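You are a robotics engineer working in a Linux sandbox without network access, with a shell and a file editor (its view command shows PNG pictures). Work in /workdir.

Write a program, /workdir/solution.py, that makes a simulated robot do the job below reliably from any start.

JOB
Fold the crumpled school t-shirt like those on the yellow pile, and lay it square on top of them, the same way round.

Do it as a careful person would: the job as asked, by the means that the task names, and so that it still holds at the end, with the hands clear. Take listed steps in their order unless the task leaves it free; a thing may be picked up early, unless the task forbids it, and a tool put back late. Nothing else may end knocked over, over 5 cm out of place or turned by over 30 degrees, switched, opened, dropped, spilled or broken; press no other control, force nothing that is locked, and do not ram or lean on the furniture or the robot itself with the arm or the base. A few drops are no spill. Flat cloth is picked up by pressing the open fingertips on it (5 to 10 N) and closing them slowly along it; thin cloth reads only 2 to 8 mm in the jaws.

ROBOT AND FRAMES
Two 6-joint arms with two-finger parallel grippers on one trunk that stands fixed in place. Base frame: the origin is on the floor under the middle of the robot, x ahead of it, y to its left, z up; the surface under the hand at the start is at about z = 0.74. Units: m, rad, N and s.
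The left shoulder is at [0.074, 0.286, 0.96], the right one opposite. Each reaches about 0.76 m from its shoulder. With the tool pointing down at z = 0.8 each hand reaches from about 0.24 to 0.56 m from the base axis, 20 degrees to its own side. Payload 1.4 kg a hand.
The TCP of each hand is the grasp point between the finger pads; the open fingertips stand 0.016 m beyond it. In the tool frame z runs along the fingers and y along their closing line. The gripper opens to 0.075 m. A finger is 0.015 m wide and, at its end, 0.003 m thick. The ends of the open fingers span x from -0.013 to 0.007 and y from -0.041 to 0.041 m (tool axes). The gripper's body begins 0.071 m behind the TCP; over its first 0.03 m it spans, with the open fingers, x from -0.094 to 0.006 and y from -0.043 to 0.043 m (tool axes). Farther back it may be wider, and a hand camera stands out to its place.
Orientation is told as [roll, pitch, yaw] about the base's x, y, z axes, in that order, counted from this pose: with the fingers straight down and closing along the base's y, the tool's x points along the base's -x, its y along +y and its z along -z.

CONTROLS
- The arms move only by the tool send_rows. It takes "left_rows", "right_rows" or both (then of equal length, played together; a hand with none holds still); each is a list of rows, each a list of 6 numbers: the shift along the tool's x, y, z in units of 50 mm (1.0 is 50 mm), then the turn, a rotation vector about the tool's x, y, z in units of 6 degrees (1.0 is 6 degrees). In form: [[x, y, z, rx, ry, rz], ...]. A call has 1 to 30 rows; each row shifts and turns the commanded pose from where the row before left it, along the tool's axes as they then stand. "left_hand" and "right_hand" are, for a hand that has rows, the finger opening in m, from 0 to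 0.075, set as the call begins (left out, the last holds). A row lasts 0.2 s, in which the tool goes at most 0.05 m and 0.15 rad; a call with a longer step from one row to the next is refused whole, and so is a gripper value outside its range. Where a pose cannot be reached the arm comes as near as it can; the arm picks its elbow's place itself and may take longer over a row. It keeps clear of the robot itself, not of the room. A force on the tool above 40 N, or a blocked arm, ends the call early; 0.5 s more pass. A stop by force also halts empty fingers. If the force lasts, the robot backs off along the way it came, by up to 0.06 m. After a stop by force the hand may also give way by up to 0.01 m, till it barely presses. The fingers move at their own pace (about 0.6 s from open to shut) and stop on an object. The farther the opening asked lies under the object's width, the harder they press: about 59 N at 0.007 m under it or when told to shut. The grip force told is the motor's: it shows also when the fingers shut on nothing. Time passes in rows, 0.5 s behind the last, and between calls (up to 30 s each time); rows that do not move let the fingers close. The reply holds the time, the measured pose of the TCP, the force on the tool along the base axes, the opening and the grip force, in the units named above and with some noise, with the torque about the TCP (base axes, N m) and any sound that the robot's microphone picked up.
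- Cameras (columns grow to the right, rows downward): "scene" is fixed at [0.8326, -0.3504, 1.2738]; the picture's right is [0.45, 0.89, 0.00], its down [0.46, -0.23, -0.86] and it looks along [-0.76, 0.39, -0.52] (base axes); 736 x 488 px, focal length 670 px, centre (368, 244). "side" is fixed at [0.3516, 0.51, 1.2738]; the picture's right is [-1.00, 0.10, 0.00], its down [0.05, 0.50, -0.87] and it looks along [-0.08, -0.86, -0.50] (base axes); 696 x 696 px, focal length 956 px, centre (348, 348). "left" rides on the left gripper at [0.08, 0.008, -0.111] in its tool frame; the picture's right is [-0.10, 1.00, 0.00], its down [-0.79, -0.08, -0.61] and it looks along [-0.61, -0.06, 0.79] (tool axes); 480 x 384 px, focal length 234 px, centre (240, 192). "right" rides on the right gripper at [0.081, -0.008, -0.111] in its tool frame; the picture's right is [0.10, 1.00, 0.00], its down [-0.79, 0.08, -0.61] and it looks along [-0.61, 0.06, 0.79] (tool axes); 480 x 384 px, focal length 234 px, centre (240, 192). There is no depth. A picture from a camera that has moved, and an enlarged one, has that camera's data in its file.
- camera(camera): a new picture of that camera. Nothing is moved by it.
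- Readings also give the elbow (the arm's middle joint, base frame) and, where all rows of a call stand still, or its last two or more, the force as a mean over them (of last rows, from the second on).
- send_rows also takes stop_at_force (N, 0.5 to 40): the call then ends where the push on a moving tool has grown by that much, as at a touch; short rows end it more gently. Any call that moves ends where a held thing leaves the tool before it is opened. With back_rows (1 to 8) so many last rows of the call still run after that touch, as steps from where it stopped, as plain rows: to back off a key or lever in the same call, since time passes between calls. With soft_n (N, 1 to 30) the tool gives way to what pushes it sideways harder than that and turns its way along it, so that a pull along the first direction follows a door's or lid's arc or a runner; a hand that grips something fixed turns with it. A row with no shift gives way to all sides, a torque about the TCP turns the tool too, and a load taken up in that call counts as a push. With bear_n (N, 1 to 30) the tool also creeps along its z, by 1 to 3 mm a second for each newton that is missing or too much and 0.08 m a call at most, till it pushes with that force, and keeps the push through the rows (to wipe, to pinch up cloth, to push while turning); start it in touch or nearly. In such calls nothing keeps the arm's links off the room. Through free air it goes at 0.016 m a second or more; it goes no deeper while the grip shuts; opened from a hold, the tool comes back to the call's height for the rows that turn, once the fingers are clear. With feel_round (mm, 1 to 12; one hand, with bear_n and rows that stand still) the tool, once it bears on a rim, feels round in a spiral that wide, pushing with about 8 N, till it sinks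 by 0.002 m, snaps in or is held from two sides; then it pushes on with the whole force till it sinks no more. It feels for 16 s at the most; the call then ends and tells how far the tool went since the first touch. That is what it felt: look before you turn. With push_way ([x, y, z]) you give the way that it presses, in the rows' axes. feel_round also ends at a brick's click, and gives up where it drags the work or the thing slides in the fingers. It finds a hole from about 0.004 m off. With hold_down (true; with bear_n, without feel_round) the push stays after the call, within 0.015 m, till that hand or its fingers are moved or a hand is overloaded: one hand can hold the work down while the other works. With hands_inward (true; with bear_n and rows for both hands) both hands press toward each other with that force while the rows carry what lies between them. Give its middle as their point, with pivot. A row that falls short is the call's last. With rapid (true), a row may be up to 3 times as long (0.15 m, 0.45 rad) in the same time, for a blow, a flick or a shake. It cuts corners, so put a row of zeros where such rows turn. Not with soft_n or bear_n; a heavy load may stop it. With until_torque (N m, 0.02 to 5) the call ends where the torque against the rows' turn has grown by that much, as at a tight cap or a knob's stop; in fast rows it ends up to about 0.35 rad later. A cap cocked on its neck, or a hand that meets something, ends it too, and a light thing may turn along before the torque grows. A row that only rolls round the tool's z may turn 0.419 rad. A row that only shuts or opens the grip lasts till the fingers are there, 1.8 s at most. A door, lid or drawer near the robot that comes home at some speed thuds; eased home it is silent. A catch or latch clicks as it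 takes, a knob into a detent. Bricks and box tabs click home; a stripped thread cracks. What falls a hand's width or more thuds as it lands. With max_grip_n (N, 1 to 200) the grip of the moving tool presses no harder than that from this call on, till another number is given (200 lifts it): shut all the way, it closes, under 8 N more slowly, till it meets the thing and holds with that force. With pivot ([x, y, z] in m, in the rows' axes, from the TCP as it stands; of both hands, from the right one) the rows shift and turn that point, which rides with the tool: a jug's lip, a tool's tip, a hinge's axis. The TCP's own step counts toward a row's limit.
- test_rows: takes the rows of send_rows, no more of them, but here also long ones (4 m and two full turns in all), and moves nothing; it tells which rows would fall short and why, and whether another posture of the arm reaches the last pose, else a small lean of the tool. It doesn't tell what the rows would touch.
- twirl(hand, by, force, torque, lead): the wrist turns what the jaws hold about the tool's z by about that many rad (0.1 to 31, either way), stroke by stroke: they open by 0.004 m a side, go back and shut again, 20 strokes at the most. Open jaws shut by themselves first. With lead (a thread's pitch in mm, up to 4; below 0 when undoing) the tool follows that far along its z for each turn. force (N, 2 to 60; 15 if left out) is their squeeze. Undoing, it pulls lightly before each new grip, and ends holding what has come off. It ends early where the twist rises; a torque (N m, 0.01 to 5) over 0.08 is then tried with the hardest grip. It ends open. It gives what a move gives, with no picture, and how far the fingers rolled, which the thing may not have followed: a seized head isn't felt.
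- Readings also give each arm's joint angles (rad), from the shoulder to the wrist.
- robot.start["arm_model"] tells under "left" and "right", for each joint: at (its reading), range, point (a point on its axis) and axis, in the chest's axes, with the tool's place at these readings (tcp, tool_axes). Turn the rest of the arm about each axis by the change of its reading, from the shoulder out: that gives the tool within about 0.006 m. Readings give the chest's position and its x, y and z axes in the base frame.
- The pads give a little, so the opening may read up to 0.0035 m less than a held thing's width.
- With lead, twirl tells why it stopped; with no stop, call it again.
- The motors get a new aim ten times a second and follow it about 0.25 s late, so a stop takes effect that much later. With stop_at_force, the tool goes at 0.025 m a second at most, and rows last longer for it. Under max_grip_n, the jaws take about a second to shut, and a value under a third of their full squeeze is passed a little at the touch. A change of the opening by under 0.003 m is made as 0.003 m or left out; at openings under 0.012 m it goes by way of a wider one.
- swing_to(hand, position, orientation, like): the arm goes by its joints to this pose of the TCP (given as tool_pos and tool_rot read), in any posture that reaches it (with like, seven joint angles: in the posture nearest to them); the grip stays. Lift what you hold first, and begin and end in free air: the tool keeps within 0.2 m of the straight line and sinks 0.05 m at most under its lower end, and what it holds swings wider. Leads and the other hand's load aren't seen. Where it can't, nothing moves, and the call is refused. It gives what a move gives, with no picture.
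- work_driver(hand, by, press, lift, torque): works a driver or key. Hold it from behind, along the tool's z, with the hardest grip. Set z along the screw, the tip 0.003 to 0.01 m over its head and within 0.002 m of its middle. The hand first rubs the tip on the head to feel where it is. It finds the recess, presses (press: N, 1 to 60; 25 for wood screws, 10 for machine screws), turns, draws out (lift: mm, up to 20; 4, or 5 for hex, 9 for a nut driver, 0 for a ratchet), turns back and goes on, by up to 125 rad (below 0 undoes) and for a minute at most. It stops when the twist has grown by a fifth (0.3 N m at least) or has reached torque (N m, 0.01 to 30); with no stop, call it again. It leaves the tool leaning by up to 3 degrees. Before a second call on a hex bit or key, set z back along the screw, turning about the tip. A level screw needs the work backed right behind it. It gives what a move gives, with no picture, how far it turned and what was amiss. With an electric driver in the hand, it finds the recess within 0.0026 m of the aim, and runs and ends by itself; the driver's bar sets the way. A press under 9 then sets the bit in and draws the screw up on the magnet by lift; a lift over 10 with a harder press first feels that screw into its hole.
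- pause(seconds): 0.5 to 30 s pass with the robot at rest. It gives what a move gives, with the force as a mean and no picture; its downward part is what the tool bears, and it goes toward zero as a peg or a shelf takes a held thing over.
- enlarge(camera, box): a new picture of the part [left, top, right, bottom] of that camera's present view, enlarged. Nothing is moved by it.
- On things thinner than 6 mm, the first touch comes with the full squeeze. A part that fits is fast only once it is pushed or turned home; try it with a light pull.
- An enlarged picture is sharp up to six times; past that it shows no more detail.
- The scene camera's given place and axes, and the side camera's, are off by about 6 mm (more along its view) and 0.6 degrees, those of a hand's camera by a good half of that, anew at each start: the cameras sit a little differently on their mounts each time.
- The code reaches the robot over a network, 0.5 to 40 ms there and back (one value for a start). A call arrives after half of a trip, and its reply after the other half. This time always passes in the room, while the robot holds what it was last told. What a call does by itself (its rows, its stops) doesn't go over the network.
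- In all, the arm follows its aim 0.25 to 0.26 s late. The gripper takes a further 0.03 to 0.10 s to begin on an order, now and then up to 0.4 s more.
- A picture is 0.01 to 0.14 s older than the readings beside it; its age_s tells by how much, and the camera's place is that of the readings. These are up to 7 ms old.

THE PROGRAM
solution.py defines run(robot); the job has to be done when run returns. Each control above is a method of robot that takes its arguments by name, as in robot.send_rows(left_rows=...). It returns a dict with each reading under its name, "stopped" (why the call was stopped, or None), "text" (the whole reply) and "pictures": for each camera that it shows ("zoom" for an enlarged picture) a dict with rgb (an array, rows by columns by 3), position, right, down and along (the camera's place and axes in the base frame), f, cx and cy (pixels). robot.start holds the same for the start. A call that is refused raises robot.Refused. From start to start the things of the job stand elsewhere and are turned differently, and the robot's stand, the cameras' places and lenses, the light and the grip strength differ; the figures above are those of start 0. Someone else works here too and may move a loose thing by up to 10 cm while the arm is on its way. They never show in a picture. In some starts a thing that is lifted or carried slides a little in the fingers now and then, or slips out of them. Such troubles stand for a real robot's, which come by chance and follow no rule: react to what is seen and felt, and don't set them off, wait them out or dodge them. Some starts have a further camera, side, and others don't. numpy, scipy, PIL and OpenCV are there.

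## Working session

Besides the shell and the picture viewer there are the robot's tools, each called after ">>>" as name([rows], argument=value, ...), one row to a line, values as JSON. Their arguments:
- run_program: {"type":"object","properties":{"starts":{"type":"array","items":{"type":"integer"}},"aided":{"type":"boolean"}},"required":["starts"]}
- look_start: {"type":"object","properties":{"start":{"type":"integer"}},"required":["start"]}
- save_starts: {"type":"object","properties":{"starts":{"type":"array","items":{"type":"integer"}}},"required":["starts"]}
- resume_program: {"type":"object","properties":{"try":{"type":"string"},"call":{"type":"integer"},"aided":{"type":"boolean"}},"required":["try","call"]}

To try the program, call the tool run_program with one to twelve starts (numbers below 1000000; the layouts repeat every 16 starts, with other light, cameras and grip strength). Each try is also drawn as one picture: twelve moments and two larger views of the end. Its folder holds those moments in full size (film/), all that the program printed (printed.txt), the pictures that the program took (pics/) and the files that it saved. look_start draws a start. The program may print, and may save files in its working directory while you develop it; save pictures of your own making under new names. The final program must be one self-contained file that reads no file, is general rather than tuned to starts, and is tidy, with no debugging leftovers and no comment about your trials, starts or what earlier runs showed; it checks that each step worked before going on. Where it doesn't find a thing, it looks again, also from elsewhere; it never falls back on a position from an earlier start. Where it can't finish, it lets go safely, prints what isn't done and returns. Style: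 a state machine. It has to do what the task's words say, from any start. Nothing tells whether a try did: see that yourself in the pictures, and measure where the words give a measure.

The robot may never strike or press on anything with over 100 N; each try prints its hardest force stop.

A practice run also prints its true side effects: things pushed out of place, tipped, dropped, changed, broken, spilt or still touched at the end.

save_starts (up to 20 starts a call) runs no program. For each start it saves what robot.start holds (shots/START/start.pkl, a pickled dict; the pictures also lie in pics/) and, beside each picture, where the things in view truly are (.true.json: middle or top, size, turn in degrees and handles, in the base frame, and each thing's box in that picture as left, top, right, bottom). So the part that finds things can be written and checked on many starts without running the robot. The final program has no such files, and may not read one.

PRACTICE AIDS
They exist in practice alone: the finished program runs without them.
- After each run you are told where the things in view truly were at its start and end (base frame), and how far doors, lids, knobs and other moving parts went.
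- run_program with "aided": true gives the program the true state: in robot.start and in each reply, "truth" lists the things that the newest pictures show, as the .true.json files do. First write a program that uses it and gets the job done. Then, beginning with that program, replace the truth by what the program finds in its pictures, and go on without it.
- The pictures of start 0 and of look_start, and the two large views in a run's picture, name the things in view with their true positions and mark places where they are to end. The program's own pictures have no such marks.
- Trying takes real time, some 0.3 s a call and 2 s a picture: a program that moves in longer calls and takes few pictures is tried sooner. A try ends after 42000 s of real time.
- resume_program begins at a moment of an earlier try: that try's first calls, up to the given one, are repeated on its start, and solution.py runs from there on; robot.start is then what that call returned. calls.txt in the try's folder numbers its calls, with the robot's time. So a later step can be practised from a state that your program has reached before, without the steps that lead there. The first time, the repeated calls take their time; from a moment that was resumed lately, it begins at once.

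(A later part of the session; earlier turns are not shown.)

```bash
cd /workdir; ls; ls dev dev/src; wc -l dev/src/*.py; cat dev/build.py; cat dev/devhooks.py; cat dev/exp2.py
```

```text
dev
pics
runs
shots
solution.py
start0
dev:
__pycache__
big.py
bot.py
build.py
devhooks.py
dry.py
dry2.py
dry3.py
exp1.py
exp2.py
exp3.py
exp4.py
fake.py
kin.py
last.py
lg.sh
maps.py
off.py
show.py
src
src_v1
src_v2
src_v3
src_v4
src_v5
tex.py
util.py

dev/src:
00_head.py
10_arm.py
20_sight.py
25_scene.py
30_move.py
40_shirt.py
50_job.py
    7 dev/src/00_head.py
  280 dev/src/10_arm.py
  253 dev/src/20_sight.py
  211 dev/src/25_scene.py
  355 dev/src/30_move.py
   76 dev/src/40_shirt.py
  493 dev/src/50_job.py
 1675 total
#!/usr/bin/env python3
"""build.py [final] [exp.py]: concatenates src into solution.py"""
import sys,glob,re
src=''.join(open(f).read().rstrip('\n')+'\n\n' for f in sorted(glob.glob('/workdir/dev/src/*.py'))).rstrip('\n')+'\n'
if 'final' in sys.argv:
    src=''.join(l for l in src.splitlines(True) if not l.rstrip().endswith('# DEV'))
else:
    src+="\nimport sys; sys.path.insert(0,'/workdir/dev')\nimport devhooks; devhooks.install(globals())\n"
    for a in sys.argv[1:]: src+=open(a).read()
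open('/workdir/solution.py','w').write(src)
compile(src,'solution.py','exec')
import time, pickle, os, numpy as np, cv2
from PIL import Image
np.set_printoptions(precision=3, suppress=True, linewidth=220)
class Link:
    """counts calls, keeps the newest truth"""
    def __init__(s, robot, n=0):
        s.boxes={}; s.robot=robot; s.start=robot.start; s.Refused=robot.Refused; s.n=n; s.truth=None; s.last=None; s.t=robot.start.get('time',0); s.t0=time.time()
    def __getattr__(s,name):
        if name.startswith('__'): raise AttributeError(name)
        f=getattr(s.robot,name)
        def g(**k):
            t=time.time(); r=f(**k); s.n+=1; s.last=r if 'left_tool_pos' in r else s.last; s.real=time.time()-t
            s.dt=r.get('time',s.t)-s.t; s.t=r.get('time',s.t)
            for x in r.get('truth') or []:
                if 'neck' in x: s.truth=x
                elif x.get('name','').startswith('folded'): s.boxes[round(x['centre'][2],2)]=x['centre'][:2]+[x['yaw']]
            return r
        return g
def log(*a):
    with open('log.txt','a') as f: print(*a,file=f)
def trace(self,*a):
    r=getattr(self,'robot',None) or self.hands.robot
    log(f'[{r.n} {r.t:.0f}s {time.time()-r.t0:.0f}]',*a)
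def trace_call(self,call,reply):
    r=self.robot
    notes=[(k,v) for k,v in reply.items() if isinstance(v,str) and k!='text']
    s=' | '.join(f"{h[0]} n{len(call[h+'_rows'])} tip{self.arms[h].tip} lag{((self.arms[h].read[0]-self.arms[h].aim[0])*1000).round(0)} F{reply[h+'_force']} w{reply[h+'_width']}" for h in ('left','right') if h+'_rows' in call)
    log(f'   {r.n} {r.t:.1f}s dt{r.dt:.1f} real{r.real:.0f}',s,[k for k in call if not k.endswith('_rows')],notes or '')
def picture(chart,marks=(),mask=None,lines=()):
    im=np.clip(chart.colour*215,0,255).astype('u1'); g=chart.grid
    im=np.ascontiguousarray(im)
    m=chart.cloth if mask is None else mask
    cs=cv2.findContours(m.astype('u1'),cv2.RETR_LIST,cv2.CHAIN_APPROX_NONE)[0]
    cv2.drawContours(im,cs,-1,(255,255,255),1)
    for L,c in lines: cv2.polylines(im,[np.round(g.index(L)[:,::-1]).astype('i4')],True,c,1)
    for p,c in marks: cv2.circle(im,tuple(int(v) for v in g.index(p)[::-1]),3,c,-1)
    return np.ascontiguousarray(im[::-1,::-1])
def keep(self,name,chart,marks=(),mask=None,lines=()):
    r=self.hands.robot; marks=[(p,(255,0,255)) for p in marks]; t=r.truth
    if t:
        marks+=[(p,c) for p,c in zip(t['own_corners']+[t['neck']],[(255,0,0),(255,90,0),(0,0,255),(0,160,255),(0,0,0)])]
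        trace(self,name,'truth',t['own_corners'],t['neck'],t['lies_open'],t['top_z'],r.boxes)
    im=picture(chart,marks,mask,lines)
    cv2.putText(im,f'{os.path.basename(os.getcwd()).split("start")[-1]}:{r.n} {name}',(3,13),0,0.45,(0,255,0),1)
    Image.fromarray(im).save(f'm{r.n:04d}_{name}.png')
    views=[w.lens.__dict__|{'rgb':w.rgb,'clear':np.packbits(w.clear),'white':self.hands[w.lens.hand].white} for w in chart.views if w!=()]
    if views: pickle.dump(dict(views=views,low=chart.grid.low,shape=chart.grid.shape,cell=chart.grid.cell,truth=t),open(f'm{r.n:04d}_{name}.pkl','wb'))
def snap(self,name):
    """enlarged views of the fixed cameras round the low hands"""
    r=self.hands.robot; tips=np.array([a.tip for a in self.hands.arms.values() if a.holding] or [np.r_[self.cloth.centre,0.76]]); c3=tips.mean(0); c3[2]=(c3[2]+0.74)/2
    for c in ('scene','side'):
        try:
            p=r.camera(camera=c)['pictures'][c]; im=np.asarray(p['rgb']); d=c3-np.array(p['position']); z=d@p['along']
            u,v,h=p['cx']+p['f']*(d@p['right'])/z,p['cy']+p['f']*(d@p['down'])/z,p['f']*0.27/z
            box=[int(max(u-h,0)),int(max(v-h*0.75,0)),int(min(u+h,im.shape[1])),int(min(v+h*0.75,im.shape[0]))]
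            Image.fromarray(im).crop(box).resize((640,480),Image.LANCZOS).save(f's{r.n:04d}_{name}_{c}.jpg')
        except Exception as e: log('snap',e)
def zoom(self,name,c3,half=0.17):
    r=self.hands.robot; p=r.camera(camera='scene')['pictures']['scene']; im=np.asarray(p['rgb']); d=np.array(c3)-np.array(p['position']); z=d@p['along']
    u,v,h=p['cx']+p['f']*(d@p['right'])/z,p['cy']+p['f']*(d@p['down'])/z,p['f']*half/z
    try:
        q=r.enlarge(camera='scene',box=[int(max(u-h,0)),int(max(v-h*0.75,0)),int(min(u+h,im.shape[1])),int(min(v+h*0.75,im.shape[0]))])['pictures']['zoom']
        Image.fromarray(np.asarray(q['rgb'])).resize((640,480),Image.LANCZOS).save(f's{r.n:04d}_{name}_scene.jpg')
    except Exception as e: log('zoom',e)
def install(ns):
    ns['Job'].zoom=zoom
    ns['Job'].snap=snap
    ns['Hands'].trace=trace; ns['Hands'].trace_call=trace_call; ns['Job'].trace=trace; ns['Job'].keep=keep
import glob, traceback
def drive(ns, robot, first=None, limit=40, setbacks=2, minutes=999, stop=(), prep=None):
    """runs the state machine, pickling the job before each state; picks a pickle up again when resumed"""
    link=Link(robot); job=None
    if robot.start.get('time',0)>0.01:
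        for f in sorted(glob.glob('/workdir/runs/*/state_*.key'),reverse=True):
            k=pickle.load(open(f,'rb'))
            if abs(k['time']-robot.start['time'])<0.6 and all(np.allclose(k[h],robot.start.get(h+'_tool_pos',k[h]),atol=0.002) for h in('left','right')):
                class U(pickle.Unpickler):
                    def find_class(s,m,n): return ns[n] if n in ns and m not in('numpy','builtins') and isinstance(ns[n],type) else super().find_class(m,n)
                job,name,link.n,link.truth=U(open(f[:-4]+'.pkl','rb')).load(); job.hands.robot=link; log('resumed',f,robot.start['time'],list(robot.start)); job.origin=getattr(job,'origin',f); break
        if job is None: print('no state'); return
    else: job=ns['Job'](link); name='survey'
    if prep: first=prep(job) or first
    state=getattr(job,first or name); n=0
    while state and n<limit and not (n and state.__name__ in stop) and (time.time()-link.t0<60*minutes or state.__name__ in('check_side','fold_side','fold_hem','stack','check_stack')):
        n+=1; trace(job,'STATE',state.__name__)
        try: dump(ns,job,state.__name__,link)
        except Exception: log(traceback.format_exc())
        try:
            try: state=state()
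            except ns['Setback'] as e:
                setbacks-=1; print('setback',state.__name__,e)
                if setbacks<0: break
                state=job.recover(e)
        except Exception:
            log(traceback.format_exc()); print(traceback.format_exc()[-300:]); break
    if job: dump(ns,job,state.__name__ if state else 'end',link)
    trace(job,'END'); return job
def dump(ns,job,name,link):
    if not link.last: return
    import sys,types,copy
    mod=ns['__name__']; old=sys.modules.get(mod); fake=types.ModuleType(mod); fake.__dict__.update(ns); sys.modules[mod]=fake
    r=job.hands.robot; job.hands.robot=None; lo=job.hands.lookouts; job.hands.lookouts={}
    class P(pickle.Pickler):
        def reducer_override(s,o):
            if type(o).__name__=='View': return (tuple,())
            if type(o).__name__=='Grid': return (ns['Grid'],(o.low,o.low+(np.array(o.shape)-0.5)*o.cell,o.cell))
            return NotImplemented
    try:
        P(open(f'state_{link.n:04d}_{name}.pkl','wb')).dump((job,name,link.n,link.truth))
        pickle.dump({'time':link.last['time'],**{h:link.last[h+'_tool_pos'] for h in('left','right')}},open(f'state_{link.n:04d}_{name}.key','wb'))
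    finally:
        job.hands.robot=r; job.hands.lookouts=lo
        if old is None: del sys.modules[mod]
        else: sys.modules[mod]=old
def run(robot): devhooks.drive(globals(),robot,limit=24,setbacks=2,minutes=55)
```

```bash
cd /workdir; cat dev/src/00_head.py dev/src/10_arm.py
```

```text
"""Folds a crumpled t-shirt like those on the pile, and lays it square on top of them.

The hand cameras map the table and tell the arms' errors. The shirt is opened out by hanging it from its corners,
and laid flat with its badge up. Both sides are tucked beneath it and the lower half is rolled under; the packet
is slid into line with the pile and drawn up onto it. After every step the shirt is looked at again, and the shape
that it is found in decides which state comes next.
"""
import collections
import copy
import itertools

import cv2
import numpy as np
from scipy import ndimage, optimize
from scipy.spatial import distance
from scipy.spatial.transform import Rotation, Slerp

# ---------------------------------------------------------------- the arms

TABLE = 0.74
SIDE = {'left': 1.0, 'right': -1.0}
OTHER = {'left': 'right', 'right': 'left'}
UP = np.array([0.0, 0.0, 1.0])
DOWN = np.diag([-1.0, 1.0, -1.0])
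UPPER, FORE, FORE_BEND, WRIST, HAND, HAND_OFFSET = 0.264, 0.2522, 0.240, 0.0739, 0.1665, 0.0436
LIMITS = np.array([[-2.0, -1.536, 0.0, -1.536, -1.536, -2.059], [2.0, 2.059, 2.75, 1.536, 1.536, 2.059]])
FINGERTIP = np.array([-0.003, 0.0, 0.016])
HAND_CAMERA = np.array([0.08, 0.0, -0.111])
SHELF = np.array([[-0.15, -0.445, 0.79], [0.172, 0.445, 0.872]])
OPEN = 0.075
# Spheres (tool axes, radius) that enclose the gripper and its camera.
GRIPPER_BALLS = np.array([[-0.004, 0, -0.004, 0.016], [-0.015, 0, -0.035, 0.028], [-0.022, 0.022, -0.08, 0.032],
                          [-0.022, -0.022, -0.08, 0.032], [-0.068, 0.022, -0.078, 0.03], [-0.068, -0.022, -0.078, 0.03],
                          [-0.044, 0, -0.125, 0.04], [0.03, 0, -0.118, 0.016], [0.083, 0, -0.116, 0.024]])
# Spread of the arm's errors: six joint zeros, the wrist's give under the gripper's weight, the camera's mount.
ERROR_SPREAD = np.r_[np.radians([0.5, 0.25, 0.25, 2.7, 1.5, 2.1, 0.45]), [0.003] * 3, np.radians([0.28] * 3)]
MID_REACH = np.array([0.45, 0.3, 0.9])


def unit(v):
    v = np.asarray(v, float)
    return v / np.maximum(np.linalg.norm(v, axis=-1, keepdims=True), 1e-9)


def dot(a, b):
    return (a * b).sum(-1)


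def heading(angle):
    return np.stack([np.cos(angle), np.sin(angle)], -1)


def bearing(v):
    return np.arctan2(v[..., 1], v[..., 0])


def across(v):
    return np.stack([-v[..., 1], v[..., 0]], -1)


def wrap(angle, period=2 * np.pi):
    return (angle + period / 2) % period - period / 2


def at(xy, z):
    xy = np.asarray(xy, float)[..., :2]
    return np.concatenate([xy, np.broadcast_to(np.asarray(z, float), xy.shape[:-1])[..., None]], -1)


def turn(vector):
    vector = np.asarray(vector, float)
    return Rotation.from_rotvec(vector.reshape(-1, 3)).as_matrix().reshape(vector.shape + (3,))


def shoulder_axis(hand):
    return np.array([0.06, 0.3 * SIDE[hand], 0.96])


def posed(yaw, lean=(0.0, 0.0)):
    """Fingers down and turned by yaw, then swung by the length of lean towards its direction."""
    yaw = np.asarray(yaw, float)
    return turn(at(-across(np.asarray(lean, float)), 0.0)) @ turn(yaw[..., None] * UP) @ DOWN


def forward(hand, q):
    """Tool place and axes for joint angles, with the joints' places and axes."""
    out, side = at(heading(q[..., 0]), 0.0), at(across(heading(q[..., 0])), 0.0)

    def link(angle):
        return np.sin(angle)[..., None] * out + np.cos(angle)[..., None] * UP

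    pitch = q[..., 1:4].sum(-1)
    base = shoulder_axis(hand) + 0 * out
    shoulder = base + 0.02 * out
    elbow = shoulder + UPPER * link(q[..., 1])
    wrist = elbow + FORE * link(q[..., 1] + q[..., 2] - FORE_BEND)
    centre = wrist + WRIST * link(pitch)
    hinge = link(pitch + np.pi / 2)
    z = np.cos(q[..., 4:5]) * link(pitch) + np.sin(q[..., 4:5]) * side
    x = np.cos(q[..., 5:6]) * hinge + np.sin(q[..., 5:6]) * np.cross(z, hinge)
    places = np.stack([base, shoulder, elbow, wrist, centre, centre], -2)
    axes = np.stack([UP + 0 * out, side, side, side, hinge, z], -2)
    return centre + HAND * z + HAND_OFFSET * x, np.stack([x, np.cross(z, x), z], -1), places, axes


def inverse(hand, p, R):
    """Joint angles for a tool pose, and how far they stay inside the arm's range."""
    x, z = R[..., 0], R[..., 2]
    w = p - HAND * z - HAND_OFFSET * x - shoulder_axis(hand)
    swing = bearing(w)
    out, side = at(heading(swing), 0.0), at(across(heading(swing)), 0.0)
    pitch = wrap(np.arctan2(dot(z, out), z[..., 2]) - 2.2) + 2.2
    r = np.hypot(w[..., 0], w[..., 1]) - 0.02 - WRIST * np.sin(pitch)
    h = w[..., 2] - WRIST * np.cos(pitch)
    span = np.hypot(r, h)
    bend = np.arccos(np.clip((span ** 2 - UPPER ** 2 - FORE ** 2) / (2 * UPPER * FORE), -1, 1))
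    shoulder = np.arctan2(r, h) - np.arctan2(FORE * np.sin(bend), UPPER + FORE * np.cos(bend))
    hinge = np.cos(pitch)[..., None] * out - np.sin(pitch)[..., None] * UP
    q = np.stack([swing, shoulder, bend + FORE_BEND, pitch - shoulder - bend - FORE_BEND,
                  np.arcsin(np.clip(dot(z, side), -1, 1)), np.arctan2(dot(np.cross(hinge, x), z), dot(hinge, x))], -1)
    inside = np.minimum(q - LIMITS[0], LIMITS[1] - q).min(-1)
    return q, np.minimum(inside, 10 * (UPPER + FORE - span))


def balls(hand, q):
    """Centres and radii of spheres that enclose the arm; the gripper's come first."""
    p, R, places, axes = forward(hand, q)
    shoulder, elbow, wrist, centre = (places[..., k, :] for k in (1, 2, 3, 4))
    links = [centre, centre - 0.05 * axes[..., 4, :], (wrist + centre) / 2]
    links += [wrist + (elbow - wrist) * s for s in np.linspace(0, 1, 6)]
    links += [elbow + (shoulder - elbow) * s for s in np.linspace(0.2, 1.3, 6)]
    gripper = p[..., None, :] + np.einsum('...ij,kj->...ki', R, GRIPPER_BALLS[:, :3])
    return (np.concatenate([gripper, np.stack(links, -2)], -2),
            np.r_[GRIPPER_BALLS[:, 3], [0.043] * 3, [0.048] * 6, [0.04] * 6])


def gap_between(one, two):
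    squares = dot(one[0], one[0])[..., None] + dot(two[0], two[0])[..., None, :] - 2 * one[0] @ np.swapaxes(two[0], -1, -2)
    return (np.sqrt(np.abs(squares)) - one[1][:, None] - two[1]).min((-1, -2))


def own_gap(hand, q):
    """Least distance of the hand from the shelf, the mast, the table and its own upper arm."""
    centres, radii = balls(hand, q)
    near, size = centres[..., :12, :], radii[:12]
    shelf = np.linalg.norm(np.maximum(np.maximum(SHELF[0] - near, near - SHELF[1]), 0), axis=-1) - size
    mast = np.linalg.norm(centres[..., :2] - [-0.03, 0.0], axis=-1) - radii - 0.03
    table = near[..., 2:, 2] - size[2:] - TABLE
    arm = gap_between((centres[..., :9, :], radii[:9]), (centres[..., 15:, :], radii[15:]))
    return np.minimum(np.minimum(shelf.min(-1), mast.min(-1)), np.minimum(table.min(-1), arm))


def shelf_distance(xy):
    return np.linalg.norm(np.maximum(np.maximum(SHELF[0, :2] - xy, xy - SHELF[1, :2]), 0), axis=-1)


def strain(hand, tips):
    """How hard fingertip places are for a hand: nothing when they are easy, and steeply rising beyond its reach."""
    radius, height = np.linalg.norm(tips[..., :2] - shoulder_axis(hand)[:2], axis=-1), tips[..., 2] - TABLE
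    farthest = np.interp(height, [0, 0.05, 0.1, 0.3, 0.45, 0.6], [0.68, 0.72, 0.75, 0.76, 0.72, 0.62])
    faults = (radius - farthest, np.interp(height, [0.3, 0.5], [0.18, 0.225]) - radius,
              np.interp(height, [0.1, 0.3], [0.065, 0.035]) - shelf_distance(tips[..., :2]))
    return (radius - np.clip(radius, 0.3, 0.5)) ** 2 + 10 * np.maximum(faults, 0).sum(0)


def crowding(tips):
    """How near each hand's fingertips come to the line of the other arm."""
    total = 0
    for hand in SIDE:
        base = shoulder_axis(hand)[:2]
        arm, other = tips[hand][..., :2] - base, tips[OTHER[hand]][..., :2] - base
        gap = np.linalg.norm(other - arm * np.clip(dot(other, arm) / dot(arm, arm), 0, 1)[..., None], axis=-1)
        total = total + 15 * np.maximum(0.22 - gap, 0) ** 2
    return total


def route_strain(tips):
    """How hard it is for both hands to go through their places together."""
    return (crowding(tips) + sum(strain(hand, places) for hand, places in tips.items())).sum(-1)


def crease_strain(ends, leans=(-0.14, 0, 0.14)):
    """How hard it is to pinch the ends of a crease, where the wrists may stand off along it only, by these lengths."""
    total = route_strain(ends)
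    for hand, tip in ends.items():
        reach, away = tip[..., :2] - shoulder_axis(hand)[:2], unit(tip - ends[OTHER[hand]])[..., :2]
        least = np.min([np.linalg.norm(reach + lean * away, axis=-1) for lean in leans], 0)
        total = total + 5 * np.maximum(least - 0.47, 0).sum(-1)
    return total


def joint_effects(hand, p, R):
    """How an error of each joint, and the wrist's give, shift and turn the tool."""
    _, _, places, axes = forward(hand, inverse(hand, p, R)[0])
    effects = np.concatenate([np.cross(axes, p[..., None, :] - places), axes], -1)
    lever = places[..., 4, :] + 0.047 * R[..., 2] - places[..., 3, :]
    torque = dot(axes[..., 3, :], np.cross(lever, -11.8 * UP))
    return np.concatenate([effects, effects[..., 3:4, :] * torque[..., None, None]], -2)


def error_basis(hand, p, R):
    """How each of the arm's errors shifts and turns the tool (or its camera); at mid reach its place reads true."""
    joints = joint_effects(hand, p, R)
    joints[..., :3] -= joint_effects(hand, MID_REACH * [1, SIDE[hand], 1], DOWN)[:, :3]
    tool = np.swapaxes(R, -1, -2)
    mount = np.concatenate([np.concatenate([tool, 0 * tool], -1),
                            np.concatenate([np.cross(tool, -(R @ HAND_CAMERA)[..., None, :]), tool], -1)], -2)
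    return np.swapaxes(np.concatenate([joints, mount], -2), -1, -2)


class Arm:
    """One arm: its commanded pose, and the map between poses as read and true fingertip poses."""

    def __init__(self, hand, reading):
        self.hand = hand
        self.errors = np.zeros(len(ERROR_SPREAD))
        self.note(reading)
        self.aim = self.read
        self.unsure = True
        self.holding = False
        self.white = None

    def note(self, reading):
        angles = reading[self.hand + '_tool_rot']
        self.read = np.array(reading[self.hand + '_tool_pos']), Rotation.from_euler('xyz', angles).as_matrix() @ DOWN
        self.width = reading[self.hand + '_width']

    def _offset(self, p, R):
        return error_basis(self.hand, p, R)[..., :7] @ self.errors[:7]

    def true(self, p, R):
        d = self._offset(p, R)
        R = turn(d[..., 3:]) @ R
        return p + d[..., :3] + R @ FINGERTIP, R

    def command(self, tip, R):
        p = tip - R @ FINGERTIP
        aim = p, R
        for _ in range(2):
            d = self._offset(*aim)
            aim = p - d[..., :3], turn(-d[..., 3:]) @ R
        return aim

    def solve(self, tip, R):
        """Joint angles for true fingertip poses and their slack: below zero a pose cannot be taken."""
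        tip, R = np.broadcast_arrays(tip[..., None], R)
        q, inside = inverse(self.hand, *self.command(tip[..., 0], R))
        return q, np.minimum(inside - 0.05, 10 * own_gap(self.hand, q))

    @property
    def pose(self):
        return self.true(*self.aim)

    @property
    def tip(self):
        return self.true(*self.read)[0]

    @property
    def joints(self):
        return inverse(self.hand, *self.aim)[0]

    @property
    def balls(self):
        return balls(self.hand, self.joints)

    def axes_along(self, first, tips, yaws, tilts, firm, other):
        """Tool axes for a path, and their cost: in reach, clear of the other arm, steady, near these yaws and tilts."""
        leans, shares = np.radians(np.r_[-20:91:10, -15:31:15, -15:31:15]), np.repeat([0, 0.5, 1], [12, 4, 4])
        outward = unit(tips[:, :2] - shoulder_axis(self.hand)[:2])
        turns = np.repeat(np.radians(np.arange(-120, 121, 15)), len(leans))
        leans = np.tile(shares[:, None] * tilts[:, None] + leans[:, None] * outward[:, None], (len(turns) // len(leans), 1))
        options = posed(yaws[:, None] + turns, leans)
        joints, slack = self.solve(tips[:, None], options)
        costs = 100 * np.maximum(0.02 - slack, 0) + 0.3 * ((leans - tilts[:, None]) ** 2).sum(-1) + firm * turns ** 2
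        if other is not None:
            centres, radii = balls(self.hand, joints)
            gaps = gap_between((centres[..., :15, :], radii[:15]), (other[0][..., None, :18, :], other[1][:18]))
            costs += 30 * np.maximum(0.025 - gaps, 0)
        totals, before, choices = np.zeros(1), self.solve(tips[0], first)[0][None], []
        for q, cost in zip(joints, costs):
            steps = totals[:, None] + distance.cdist(before[:, 3:], q[:, 3:], 'sqeuclidean')
            choices.append(steps.argmin(0))
            totals, before = steps.min(0) + cost, q
        picks = [totals.argmin()]
        for choice in choices[:0:-1]:
            picks.append(choice[picks[-1]])
        return options[np.arange(len(tips)), picks[::-1]], totals.min()
```

```bash
cd /workdir; cat dev/src/20_sight.py
```

```text
# ---------------------------------------------------------------- pictures and maps

# The open gripper in the left hand's picture, in focal lengths from the centre; mirrored for the right.
GRIPPER_OUTLINE = (np.array([(172, 154), (188, 164), (190, 294), (228, 292), (230, 266), (294, 262), (285, 152),
                             (301, 144), (440, 272), (424, 320), (396, 420), (98, 420), (102, 342), (50, 284)])
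                   - [240, 192]) / 233.6


def disc(radius):
    size = 2 * int(round(radius)) + 1
    return cv2.getStructuringElement(cv2.MORPH_ELLIPSE, (size, size))


def grown(mask, radius):
    """The mask widened by so many cells, or narrowed for a radius below zero."""
    change = cv2.dilate if radius > 0 else cv2.erode
    return change(mask.astype(np.uint8), disc(abs(radius))) > 0


def blur(image, sigma):
    return cv2.GaussianBlur(image.astype(np.float32), (0, 0), sigma)


class Grid:
    """Square cells over a part of the table; rows run along x and columns along y."""

    def __init__(self, low, high, cell):
        self.low, self.cell = np.array(low, float), cell
        self.shape = tuple(np.ceil((np.array(high) - self.low) / cell).astype(int))
        self.xy = self.place(np.moveaxis(np.indices(self.shape), 0, -1))

    def place(self, index):
        return self.low + np.asarray(index) * self.cell

    def index(self, xy):
        return (np.asarray(xy)[..., :2] - self.low) / self.cell

    def sample(self, layer, xy, order=1):
        return ndimage.map_coordinates(layer.astype(np.float32), np.moveaxis(self.index(xy), -1, 0), order=order)

    def fill(self, polygon):
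        mask = np.zeros(self.shape, np.uint8)
        cv2.fillPoly(mask, [np.round(self.index(polygon)[:, ::-1] * 16).astype(np.int32)], 1, shift=4)
        return mask > 0

    def outline(self, mask):
        contours = cv2.findContours(mask.astype(np.uint8), cv2.RETR_EXTERNAL, cv2.CHAIN_APPROX_NONE)[0]
        return self.place(max(contours, key=cv2.contourArea)[:, 0, ::-1])


ROOM = Grid((0.0, -1.0), (1.05, 1.0), 0.003)


def around(centre, reach, cell=0.002):
    return Grid(np.asarray(centre)[:2] - reach, np.asarray(centre)[:2] + reach, cell)


class Lens:
    """Where a hand's camera stood for a picture: as it was given, and corrected by an offset."""

    def __init__(self, arm, picture):
        self.hand, self.read = arm.hand, arm.read
        self.f, self.centre = picture['f'], np.array([picture['cx'], picture['cy']]) - 0.5
        self.given = np.array(picture['position']), np.array([picture[k] for k in ('right', 'down', 'along')])
        self.basis = error_basis(arm.hand, *arm.read)
        self.correct(self.basis @ arm.errors)

    def correct(self, offset):
        self.offset = offset
        R = turn(offset[3:])
        self.pivot = self.read[0] + offset[:3]
        self.position, self.axes = self.pivot + R @ (self.given[0] - self.read[0]), self.given[1] @ R.T

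    def project(self, points):
        local = (points - self.position) @ self.axes.T
        depth = np.maximum(local[..., 2:], 1e-3)
        return self.centre + self.f * local[..., :2] / depth

    def ground(self, pixels):
        """Where pixels meet the table, and how that changes with the offset."""
        rays = at((pixels - self.centre) / self.f, 1.0) @ self.axes
        points = self.position + rays * (TABLE - self.position[2]) / rays[:, 2:]
        slide = np.concatenate([np.broadcast_to(np.eye(2), (len(rays), 2, 2)), -(rays[:, :2] / rays[:, 2:])[..., None]], 2)
        swing = np.swapaxes(np.cross(np.eye(3), (points - self.pivot)[:, None]), 1, 2)
        return points[:, :2], np.concatenate([slide, slide @ swing], 2)


class View:
    """A hand camera's picture, with the pixels that show cloth and those that the robot hides."""

    def __init__(self, hand, picture, arms):
        self.lens, self.rgb = Lens(arms[hand], picture), np.asarray(picture['rgb'])
        self.clear = ~self._own_parts(arms[OTHER[hand]])

    def flat(self, layer, grid, z=TABLE):
        pixels = self.lens.project(at(grid.xy, z)).astype(np.float32)
        return cv2.remap(layer.astype(np.float32), pixels, None, cv2.INTER_LINEAR)

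    def quality(self, grid, z=TABLE):
        """For each cell, the squared sine of the angle under which it is seen; zero where it is not."""
        rays = at(grid.xy, z) - self.lens.position
        return rays[..., 2] ** 2 / dot(rays, rays) * (self.flat(self.clear, grid, z) > 0.99)

    def cover(self, solids):
        """The pixels that convex solids cover, each given by points."""
        lens, mask = self.lens, np.zeros(self.rgb.shape[:2], np.uint8)
        for points in solids:
            points = points[(points - lens.position) @ lens.axes[2] > 0.03]
            if len(points) > 2:
                cv2.fillConvexPoly(mask, cv2.convexHull((16 * lens.project(points)).astype(np.int32)), 1, shift=4)
        return mask > 0

    def _own_parts(self, other):
        centres, radii = balls(other.hand, inverse(other.hand, *other.read)[0])
        ring = at(heading(np.linspace(0, 2 * np.pi, 12, endpoint=False)), 0.0)
        shell = np.r_[ring, np.roll(ring, 1, 1), np.roll(ring, 2, 1)]
        solids = [centre + shell * (radius + 0.012) for centre, radius in zip(centres, radii)]
        solids.append(np.stack(np.meshgrid(*np.linspace(*SHELF, 12).T), -1).reshape(-1, 3))
        hidden = self.cover(solids).astype(np.uint8)
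        outline = self.lens.centre + self.lens.f * GRIPPER_OUTLINE * [SIDE[self.lens.hand], 1]
        cv2.fillPoly(hidden, [outline.astype(np.int32)], 1)
        hidden[[0, -1]] = hidden[:, [0, -1]] = 1
        return hidden > 0

    def classify(self, white):
        self.colour = (blur(self.rgb, 0.7) + 2) / white
        red, green, blue = np.moveaxis(self.colour, -1, 0)
        self.light = self.colour.mean(-1)
        self.pale = self.colour.min(-1) > 0.72 * self.colour.max(-1)
        self.cloth = (blue < 0.72 * green) & (green > 0.68 * red) & (self.light > 0.06)
        self.badge = (green > 1.1 * red) & (blue < 0.85 * green) & (self.light > 0.15)
        self.cloth |= self.badge


def table_white(views):
    """The table's colour as one camera shows it: that of the brightest pale pixels in its views."""
    pixels = np.concatenate([view.rgb[view.clear][::7] for view in views]) + 2.0
    pixels = pixels[pixels.min(1) > 0.55 * pixels.max(1)]
    light = pixels.mean(1)
    return np.median(pixels[light > 0.8 * np.percentile(light, 98)], 0).astype(np.float32)


class Grain:
    """The faint mottling of the bare table that a view shows, seen from above."""

    def __init__(self, view):
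        self.lens, self.lens_then = view.lens, copy.copy(view.lens)
        bare = view.clear & ~grown(view.cloth, 5)
        bare &= grown(grown(view.pale & (view.light > 0.58), 3), -7)
        self.seen = seen = view.flat(bare, ROOM) > 0.99
        level = view.flat(np.log(view.rgb.mean(-1) + 3), ROOM) * seen
        wide = blur(seen, 6) + 1e-6
        fine = (blur(level, 1.2) / (blur(seen, 1.2) + 1e-6) - blur(level, 6) / wide) * seen
        self.pattern = np.clip(4000 * (fine - blur(fine, 6) / wide) * seen, -120, 120).astype(np.int8)

    def pixels(self, cells):
        return self.lens_then.project(at(ROOM.place(cells), TABLE))

    def link(self, other, half=14, reach=24):
        """Pixels of both views that show the same patches of the table, or None."""
        size, edge, pairs = (2 * half, 2 * half), half + reach, []
        usable = (cv2.blur(self.seen * 1.0, size) > 0.8) & (cv2.blur(other.seen * 1.0, size) > 0.5)
        usable[:edge] = usable[-edge:] = usable[:, :edge] = usable[:, -edge:] = False
        one, two = self.pattern.astype(np.float32), other.pattern.astype(np.float32)
        for i, j in np.argwhere(usable[::half, ::half]) * half:
            patch = one[i - half:i + half, j - half:j + half]
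            if (np.abs(patch) == 120).mean() > 0.03:
                continue
            score = cv2.matchTemplate(two[i - edge:i + edge, j - edge:j + edge], patch, cv2.TM_CCORR_NORMED)
            _, best, _, (u, v) = cv2.minMaxLoc(score)
            if best > 0.55 and 0 < min(u, v) and max(u, v) < 2 * reach:
                before, after = score[[v - 1, v], [u, u - 1]], score[[v + 1, v], [u, u + 1]]
                shift = np.array([v, u]) - reach + 0.5 * (before - after) / (before + after - 2 * best - 1e-9)
                pairs.append([i, j, i + shift[0], j + shift[1]])
        if len(pairs) < 4:
            return None
        here, there = np.reshape(pairs, (-1, 2, 2)).swapaxes(0, 1).copy() - 0.5
        model, agreed = cv2.estimateAffinePartial2D(here, there, ransacReprojThreshold=2.5)
        if model is None or agreed.sum() < 4:
            return None
        return self, other, self.pixels(here[agreed[:, 0] > 0]), other.pixels(there[agreed[:, 0] > 0])


class Bundle:
    """Fits both arms' errors so that their cameras agree on the table; it keeps its first views and the latest."""

    def __init__(self, arms, views):
        self.arms, self.kept = arms, len(views)
        for _ in range(2):
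            self.grains, self.links = [], []
            self.add(views, len(views), 8)

    def add(self, views, partners=5, steps=5):
        for new in map(Grain, views):
            nearest = sorted(self.grains, key=lambda old: -(old.seen & new.seen).sum())[:partners]
            self.links += filter(None, map(new.link, nearest))
            self.grains.append(new)
        self.grains[self.kept:-14] = []
        self.links = [link for link in self.links if link[0] in self.grains and link[1] in self.grains]
        self._fit(steps)

    def _fit(self, steps):
        count, lenses = len(ERROR_SPREAD), [grain.lens for grain in self.grains]
        rows = {grain: np.arange(6 * k, 6 * k + 6) for k, grain in enumerate(self.grains)}
        basis = np.concatenate([np.kron([lens.hand == hand for hand in SIDE], lens.basis) for lens in lenses])
        spread, play = np.tile(ERROR_SPREAD, 2) ** 2, np.tile([0.0008] * 3 + [0.0035] * 3, (len(lenses), 1)) ** 2
        offsets, strays = np.concatenate([lens.offset for lens in lenses]), np.ones((len(lenses), 1))
        for step in range(steps):
            prior = np.linalg.inv(basis * spread @ basis.T + np.diag((play * strays).ravel()))
            normal, pull, agreed = prior.copy(), prior @ offsets, [np.zeros((0, 2))]
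            for one, two, here, there in self.links:
                (a, slope_a), (b, slope_b) = one.lens.ground(here), two.lens.ground(there)
                miss = np.linalg.norm(a - b, axis=1)
                weight = 1 / (1 + (miss / max(0.002, 0.02 * 0.5 ** step)) ** 2) / 0.003 ** 2
                slope, both = np.concatenate([slope_a, -slope_b], 2), np.r_[rows[one], rows[two]]
                normal[np.ix_(both, both)] += np.einsum('nia,nib->ab', slope * weight[:, None, None], slope)
                pull[both] += np.einsum('n,nia,ni->a', weight, slope, a - b)
                agreed.append(a[miss < 0.003] if np.median(miss) < 0.003 else a[:0])
            offsets = offsets - np.linalg.solve(normal, pull)
            errors = spread * (basis.T @ prior @ offsets)
            strays = np.maximum(((offsets - basis @ errors).reshape(-1, 6) ** 2 / play).mean(1, keepdims=True) / 2, 1)
            for lens, offset in zip(lenses, offsets.reshape(-1, 6)):
                lens.correct(offset)
        self.arms['left'].errors, self.arms['right'].errors = errors[:count], errors[count:]
        self.agreed = np.concatenate(agreed)


class Map:
    """What several views show at one height, seen from above: cloth is what all of them take for cloth."""

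    def __init__(self, views, grid, z=TABLE + 0.004):
        self.grid, self.views = grid, views
        self.seen = np.zeros(grid.shape, bool)
        bare, best = np.zeros(grid.shape, bool), np.zeros(grid.shape)
        self.colour, self.badge = np.zeros(grid.shape + (3,), np.float32), np.zeros(grid.shape, bool)
        for view in views:
            quality = view.quality(grid, z)
            seen = quality > 0.06
            self.seen |= seen
            bare |= seen & (view.flat(view.cloth, grid, z) < 0.5)
            better = seen & (quality > best)
            best[better] = quality[better]
            self.colour[better] = view.flat(view.colour, grid, z)[better]
            self.badge |= seen & (view.flat(view.badge, grid, z) > 0.5)
        self.cloth = grown(grown(self.seen & ~bare, -1), 1)
        self.badge &= self.cloth

    def blobs(self, least=0.006):
        labels, count = ndimage.label(grown(self.cloth, 1))
        masks = [ndimage.binary_fill_holes(self.cloth & (labels == k + 1)) for k in range(count)
                 if (labels == k + 1).sum() * self.grid.cell ** 2 > least]
        return sorted(masks, key=np.sum, reverse=True)
```

```bash
cd /workdir; cat dev/src/25_scene.py
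```

```text
# ---------------------------------------------------------------- the table and the pile


def find_table(views, agreed):
    """Cells of the table's top, and those among them on which nothing but cloth lies."""
    votes = weight = 0
    for view in views:
        quality = view.quality(ROOM)
        votes = votes + quality * view.flat(view.cloth | view.pale & (view.light > 0.6), ROOM)
        weight = weight + quality
    labels, count = ndimage.label(grown(grown(votes > 0.55 * weight + 0.01, -4), 4))
    hits = np.bincount(ROOM.sample(labels, agreed, 0).astype(int), minlength=count + 2)
    bare = labels == 1 + np.argmax(hits[1:])
    table = ROOM.fill(cv2.convexHull(ROOM.outline(bare).astype(np.float32))[:, 0])
    return table, bare


def find_room(table, bare, cloth):
    """The free part of the table: bare or under the shirt, and a hand's width from other things."""
    free = bare | grown(cloth, 17) & table
    things = grown(table & ~free & (shelf_distance(ROOM.xy) > 0.06), -10)
    return grown(grown(free, 5), -5) & ~grown(things, 25)


def depth_in(mask, grid):
    """How far each cell lies inside a mask; below zero outside it."""
    return grid.cell * (ndimage.distance_transform_edt(mask) - ndimage.distance_transform_edt(~mask))


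class Frame:
    """A place and a direction on the table; its coordinates run along that way and to the left of it."""

    def __init__(self, origin, way):
        self.origin, self.way = np.array(origin, float), unit(way)

    @property
    def axes(self):
        return np.array([self.way, across(self.way)])

    def place(self, local):
        return self.origin + np.asarray(local) @ self.axes

    def above(self, local):
        """Points in the air from two coordinates and a height over the table."""
        local = np.asarray(local, float)
        return at(self.place(local[..., :2]), TABLE + local[..., 2])

    def routes(self, plan):
        return {hand: self.above(points) for hand, points in plan.items()}

    def local(self, xy):
        return (np.asarray(xy)[..., :2] - self.origin) @ self.axes.T

    def moved(self, shift, angle=0.0):
        """A copy that is shifted along its own axes and turned."""
        other = copy.copy(self)
        other.origin, other.way = self.place(shift), heading(bearing(self.way) + angle)
        return other

    def angle_to(self, other):
        return wrap(bearing(other.way) - bearing(self.way))


def box(along, sideways):
    """The corners of a rectangle between two limits each way."""
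    return np.array([(along[i], sideways[j]) for i, j in ((0, 0), (0, 1), (1, 1), (1, 0))], float)


def beaded(corners, step=0.01):
    """Evenly spaced points along a chain of corners."""
    corners = np.asarray(corners, float)
    lengths = np.r_[0, np.cumsum(np.linalg.norm(np.diff(corners, axis=0), axis=1))]
    return np.stack([np.interp(np.arange(0, lengths[-1], step), lengths, column) for column in corners.T], -1)


def spread_over(grid, mask, count=90):
    """About so many table points, evenly spread over a mask."""
    step = max(1, int(np.sqrt(mask.sum() / count)))
    return at(grid.xy[::step, ::step][mask[::step, ::step]], TABLE)


def points_in(polygon, margin=0.03):
    return spread_over(ROOM, grown(ROOM.fill(polygon), margin / ROOM.cell))


def find_sites(room, footprint, effort, angles):
    """For each angle, the frame in which a footprint lies on the free table at the least effort; (cost, frame), best first.

    The effort is told by a function; it is given one that turns the hands' local points into places in many frames.
    """
    origins = ROOM.xy[::5, ::5][(room[::5, ::5] > 0) & (ROOM.xy[::5, ::5, 0] < 0.75)]
    footprint, sites = beaded(np.r_[footprint, footprint[:1]], 0.05), []
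    footprint = np.r_[footprint, (footprint[::3] + footprint.mean(0)) / 2]
    for angle in angles:
        frame = Frame((0, 0), heading(angle))
        margins = ROOM.sample(room, origins[:, None] + frame.place(footprint), 0)
        costs = (4 * np.maximum(0.008 - margins, 0) + 0.03 * np.maximum(0.04 - margins, 0)).sum(1)
        costs += effort(lambda plan: {hand: at(origins, 0.0)[:, None] + route for hand, route in frame.routes(plan).items()})
        sites.append((costs.min(), Frame(origins[costs.argmin()], frame.way)))
    return sorted(sites, key=cheapest)


def cheapest(option):
    return option[0]


def uncrossed(plan):
    """The angles of a frame in which the left hand ends its route to the left of the right one."""
    return np.radians(np.arange(10, 171, 10)) - bearing(plan['left'][-1] - plan['right'][-1])


def abreast(profile, span):
    """Routes for both hands side by side, from a list of (way travelled, height); the left hand is at half the span."""
    return {hand: np.insert(np.array(profile, float), 1, side * span / 2, 1) for hand, side in SIDE.items()}


def find_badge(views, near, within=0.08):
    """Where the lines of sight to the badge meet near a point, or None if no view shows it whole."""
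    grid, weight = around(near, within + 0.03), 0.04
    normal, pull, count = weight * np.outer(UP, UP), weight * near[2] * UP, 0
    for view in views:
        labels = ndimage.label(grown(grown(view.flat(view.badge, grid, near[2]) > 0.5, -3), 3))[0]
        spots = [labels == label for label in np.unique(labels)[1:]]
        spots = [(np.linalg.norm(grid.xy[spot].mean(0) - near[:2]), spot) for spot in spots if spot.sum() * grid.cell ** 2 > 0.0005]
        miss, spot = min(spots, key=cheapest, default=(np.inf, None))
        if miss < within and view.quality(grid, near[2])[grown(spot, 2)].min() > 0.15:
            way = unit(at(grid.xy[spot].mean(0), near[2]) - view.lens.position)
            sideways = np.eye(3) - np.outer(way, way)
            normal, pull, count = normal + sideways, pull + sideways @ view.lens.position, count + 1
    return np.linalg.solve(normal, pull) if count else None


class Packet(Frame):
    """Folded cloth seen from above: the rectangle round its middle, with the way along its length to the collar."""

    def __init__(self, grid, mask, badge, top):
        cells, angles = grid.xy[mask], np.radians(np.arange(0, 180, 0.5))
        low, high = np.percentile(cells[::3] @ heading(angles).T, [2, 98], axis=0)
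        sizes = (high - low) / 0.96
        best = np.argmin(sizes * np.roll(sizes, 180) - 1e-6 * sizes)
        both = [best, (best + 180) % 360]
        super().__init__((low + high)[both] / 2 @ heading(angles[both]), heading(angles[best]))
        self.length, self.width = sizes[both]
        self.top = top
        self.fullness = len(cells) * grid.cell ** 2 / (self.length * self.width)
        self.overhang = (np.abs(self.local(grid.outline(mask))) - sizes[both] / 2).max()
        self.badge = None
        if badge is not None:
            self.way *= 1 if (self.local(badge)[0] < 0) == (self.length < 0.32) else -1
            self.badge = self.local(badge)

    def corners(self, margin=0.0):
        return self.place(box(*np.outer([self.length / 2 + margin, self.width / 2 + margin], [-1, 1])))

    def block(self, bottom=TABLE, margin=0.0):
        return np.r_[at(self.corners(margin), bottom), at(self.corners(margin), self.top + margin)]


def find_stack(views, near):
    """The stack with a badge on top near a point, measured without its sides; None if there is no such thing."""
    badge = find_badge(views, near, 0.14)
    if badge is None:
        return None
    grid = around(badge, 0.26)
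    chart = Map(views, grid, badge[2] - 0.004)
    chart.cloth &= Map(views, grid, TABLE + 0.008).cloth
    for blob in chart.blobs():
        if grid.sample(blob, badge[None])[0] > 0.5:
            return Packet(grid, blob, badge, badge[2])
    return None


def find_pile(views, table):
    """The fullest rectangle with a badge on top among the patches of cloth."""
    chart = Map(views, ROOM, TABLE + 0.02)
    chart.cloth &= table
    stacks = [find_stack(views, at(ROOM.xy[blob].mean(0), TABLE + 0.04)) for blob in chart.blobs(0.015)]
    return max((stack for stack in stacks if stack and stack.fullness > 0.9), key=lambda stack: stack.fullness, default=None)


def locate_on_pile(views, pile, packet, badge):
    """The pile and the packet on it, moved so that they cover the cloth in the views with the badge at its place."""
    packet = copy.copy(packet)
    packet.origin, packet.way, packet.top = badge[:2], pile.way, pile.top + 0.01
    zones = [view.clear & view.cover([pile.block(TABLE, 0.12)]) for view in views]
    area = sum((view.clear & view.cover([pile.block()])).sum() for view in views)

    def both(change):
        return pile.moved(change[:2], 7 * change[2]), packet.moved(change[3:5], 7 * change[5]).moved(-packet.badge)

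    def misfit(change):
        below, above = both(change)
        wrong = sum(((view.cover([below.block(), above.block(pile.top)]) != view.cloth) & zone).sum()
                    for view, zone in zip(views, zones))
        return wrong / area + 1.2 * np.abs(change[:3]).sum() + change[3:] ** 2 @ (500, 500, 5)

    change = np.zeros(6)
    for step in np.repeat([0.02, 0.01, 0.005, 0.0025], 4):
        change = min(change + step * np.r_[np.zeros((1, 6)), np.eye(6), -np.eye(6)], key=misfit)
    return both(change)


def way_round(pile, packet, beyond):
    """Frames that take the packet round the pile to a place in line with it, so far beyond its middle."""
    shares = np.linspace(0, 1, 9)
    line = np.linspace(pile.local(packet.origin), (beyond, 0), len(shares))
    askew = pile.angle_to(packet) * np.maximum(1 - 1.4 * shares, 0)
    keep_out = np.stack([beyond + np.minimum(0.07 * np.abs(askew), 0.035), np.full(len(shares), pile.width / 2 + 0.16)], -1)
    line[1:] /= np.minimum((np.abs(line) / keep_out).max(1), 1)[1:, None]
    return [pile.moved(*step) for step in zip(line, askew)]
```

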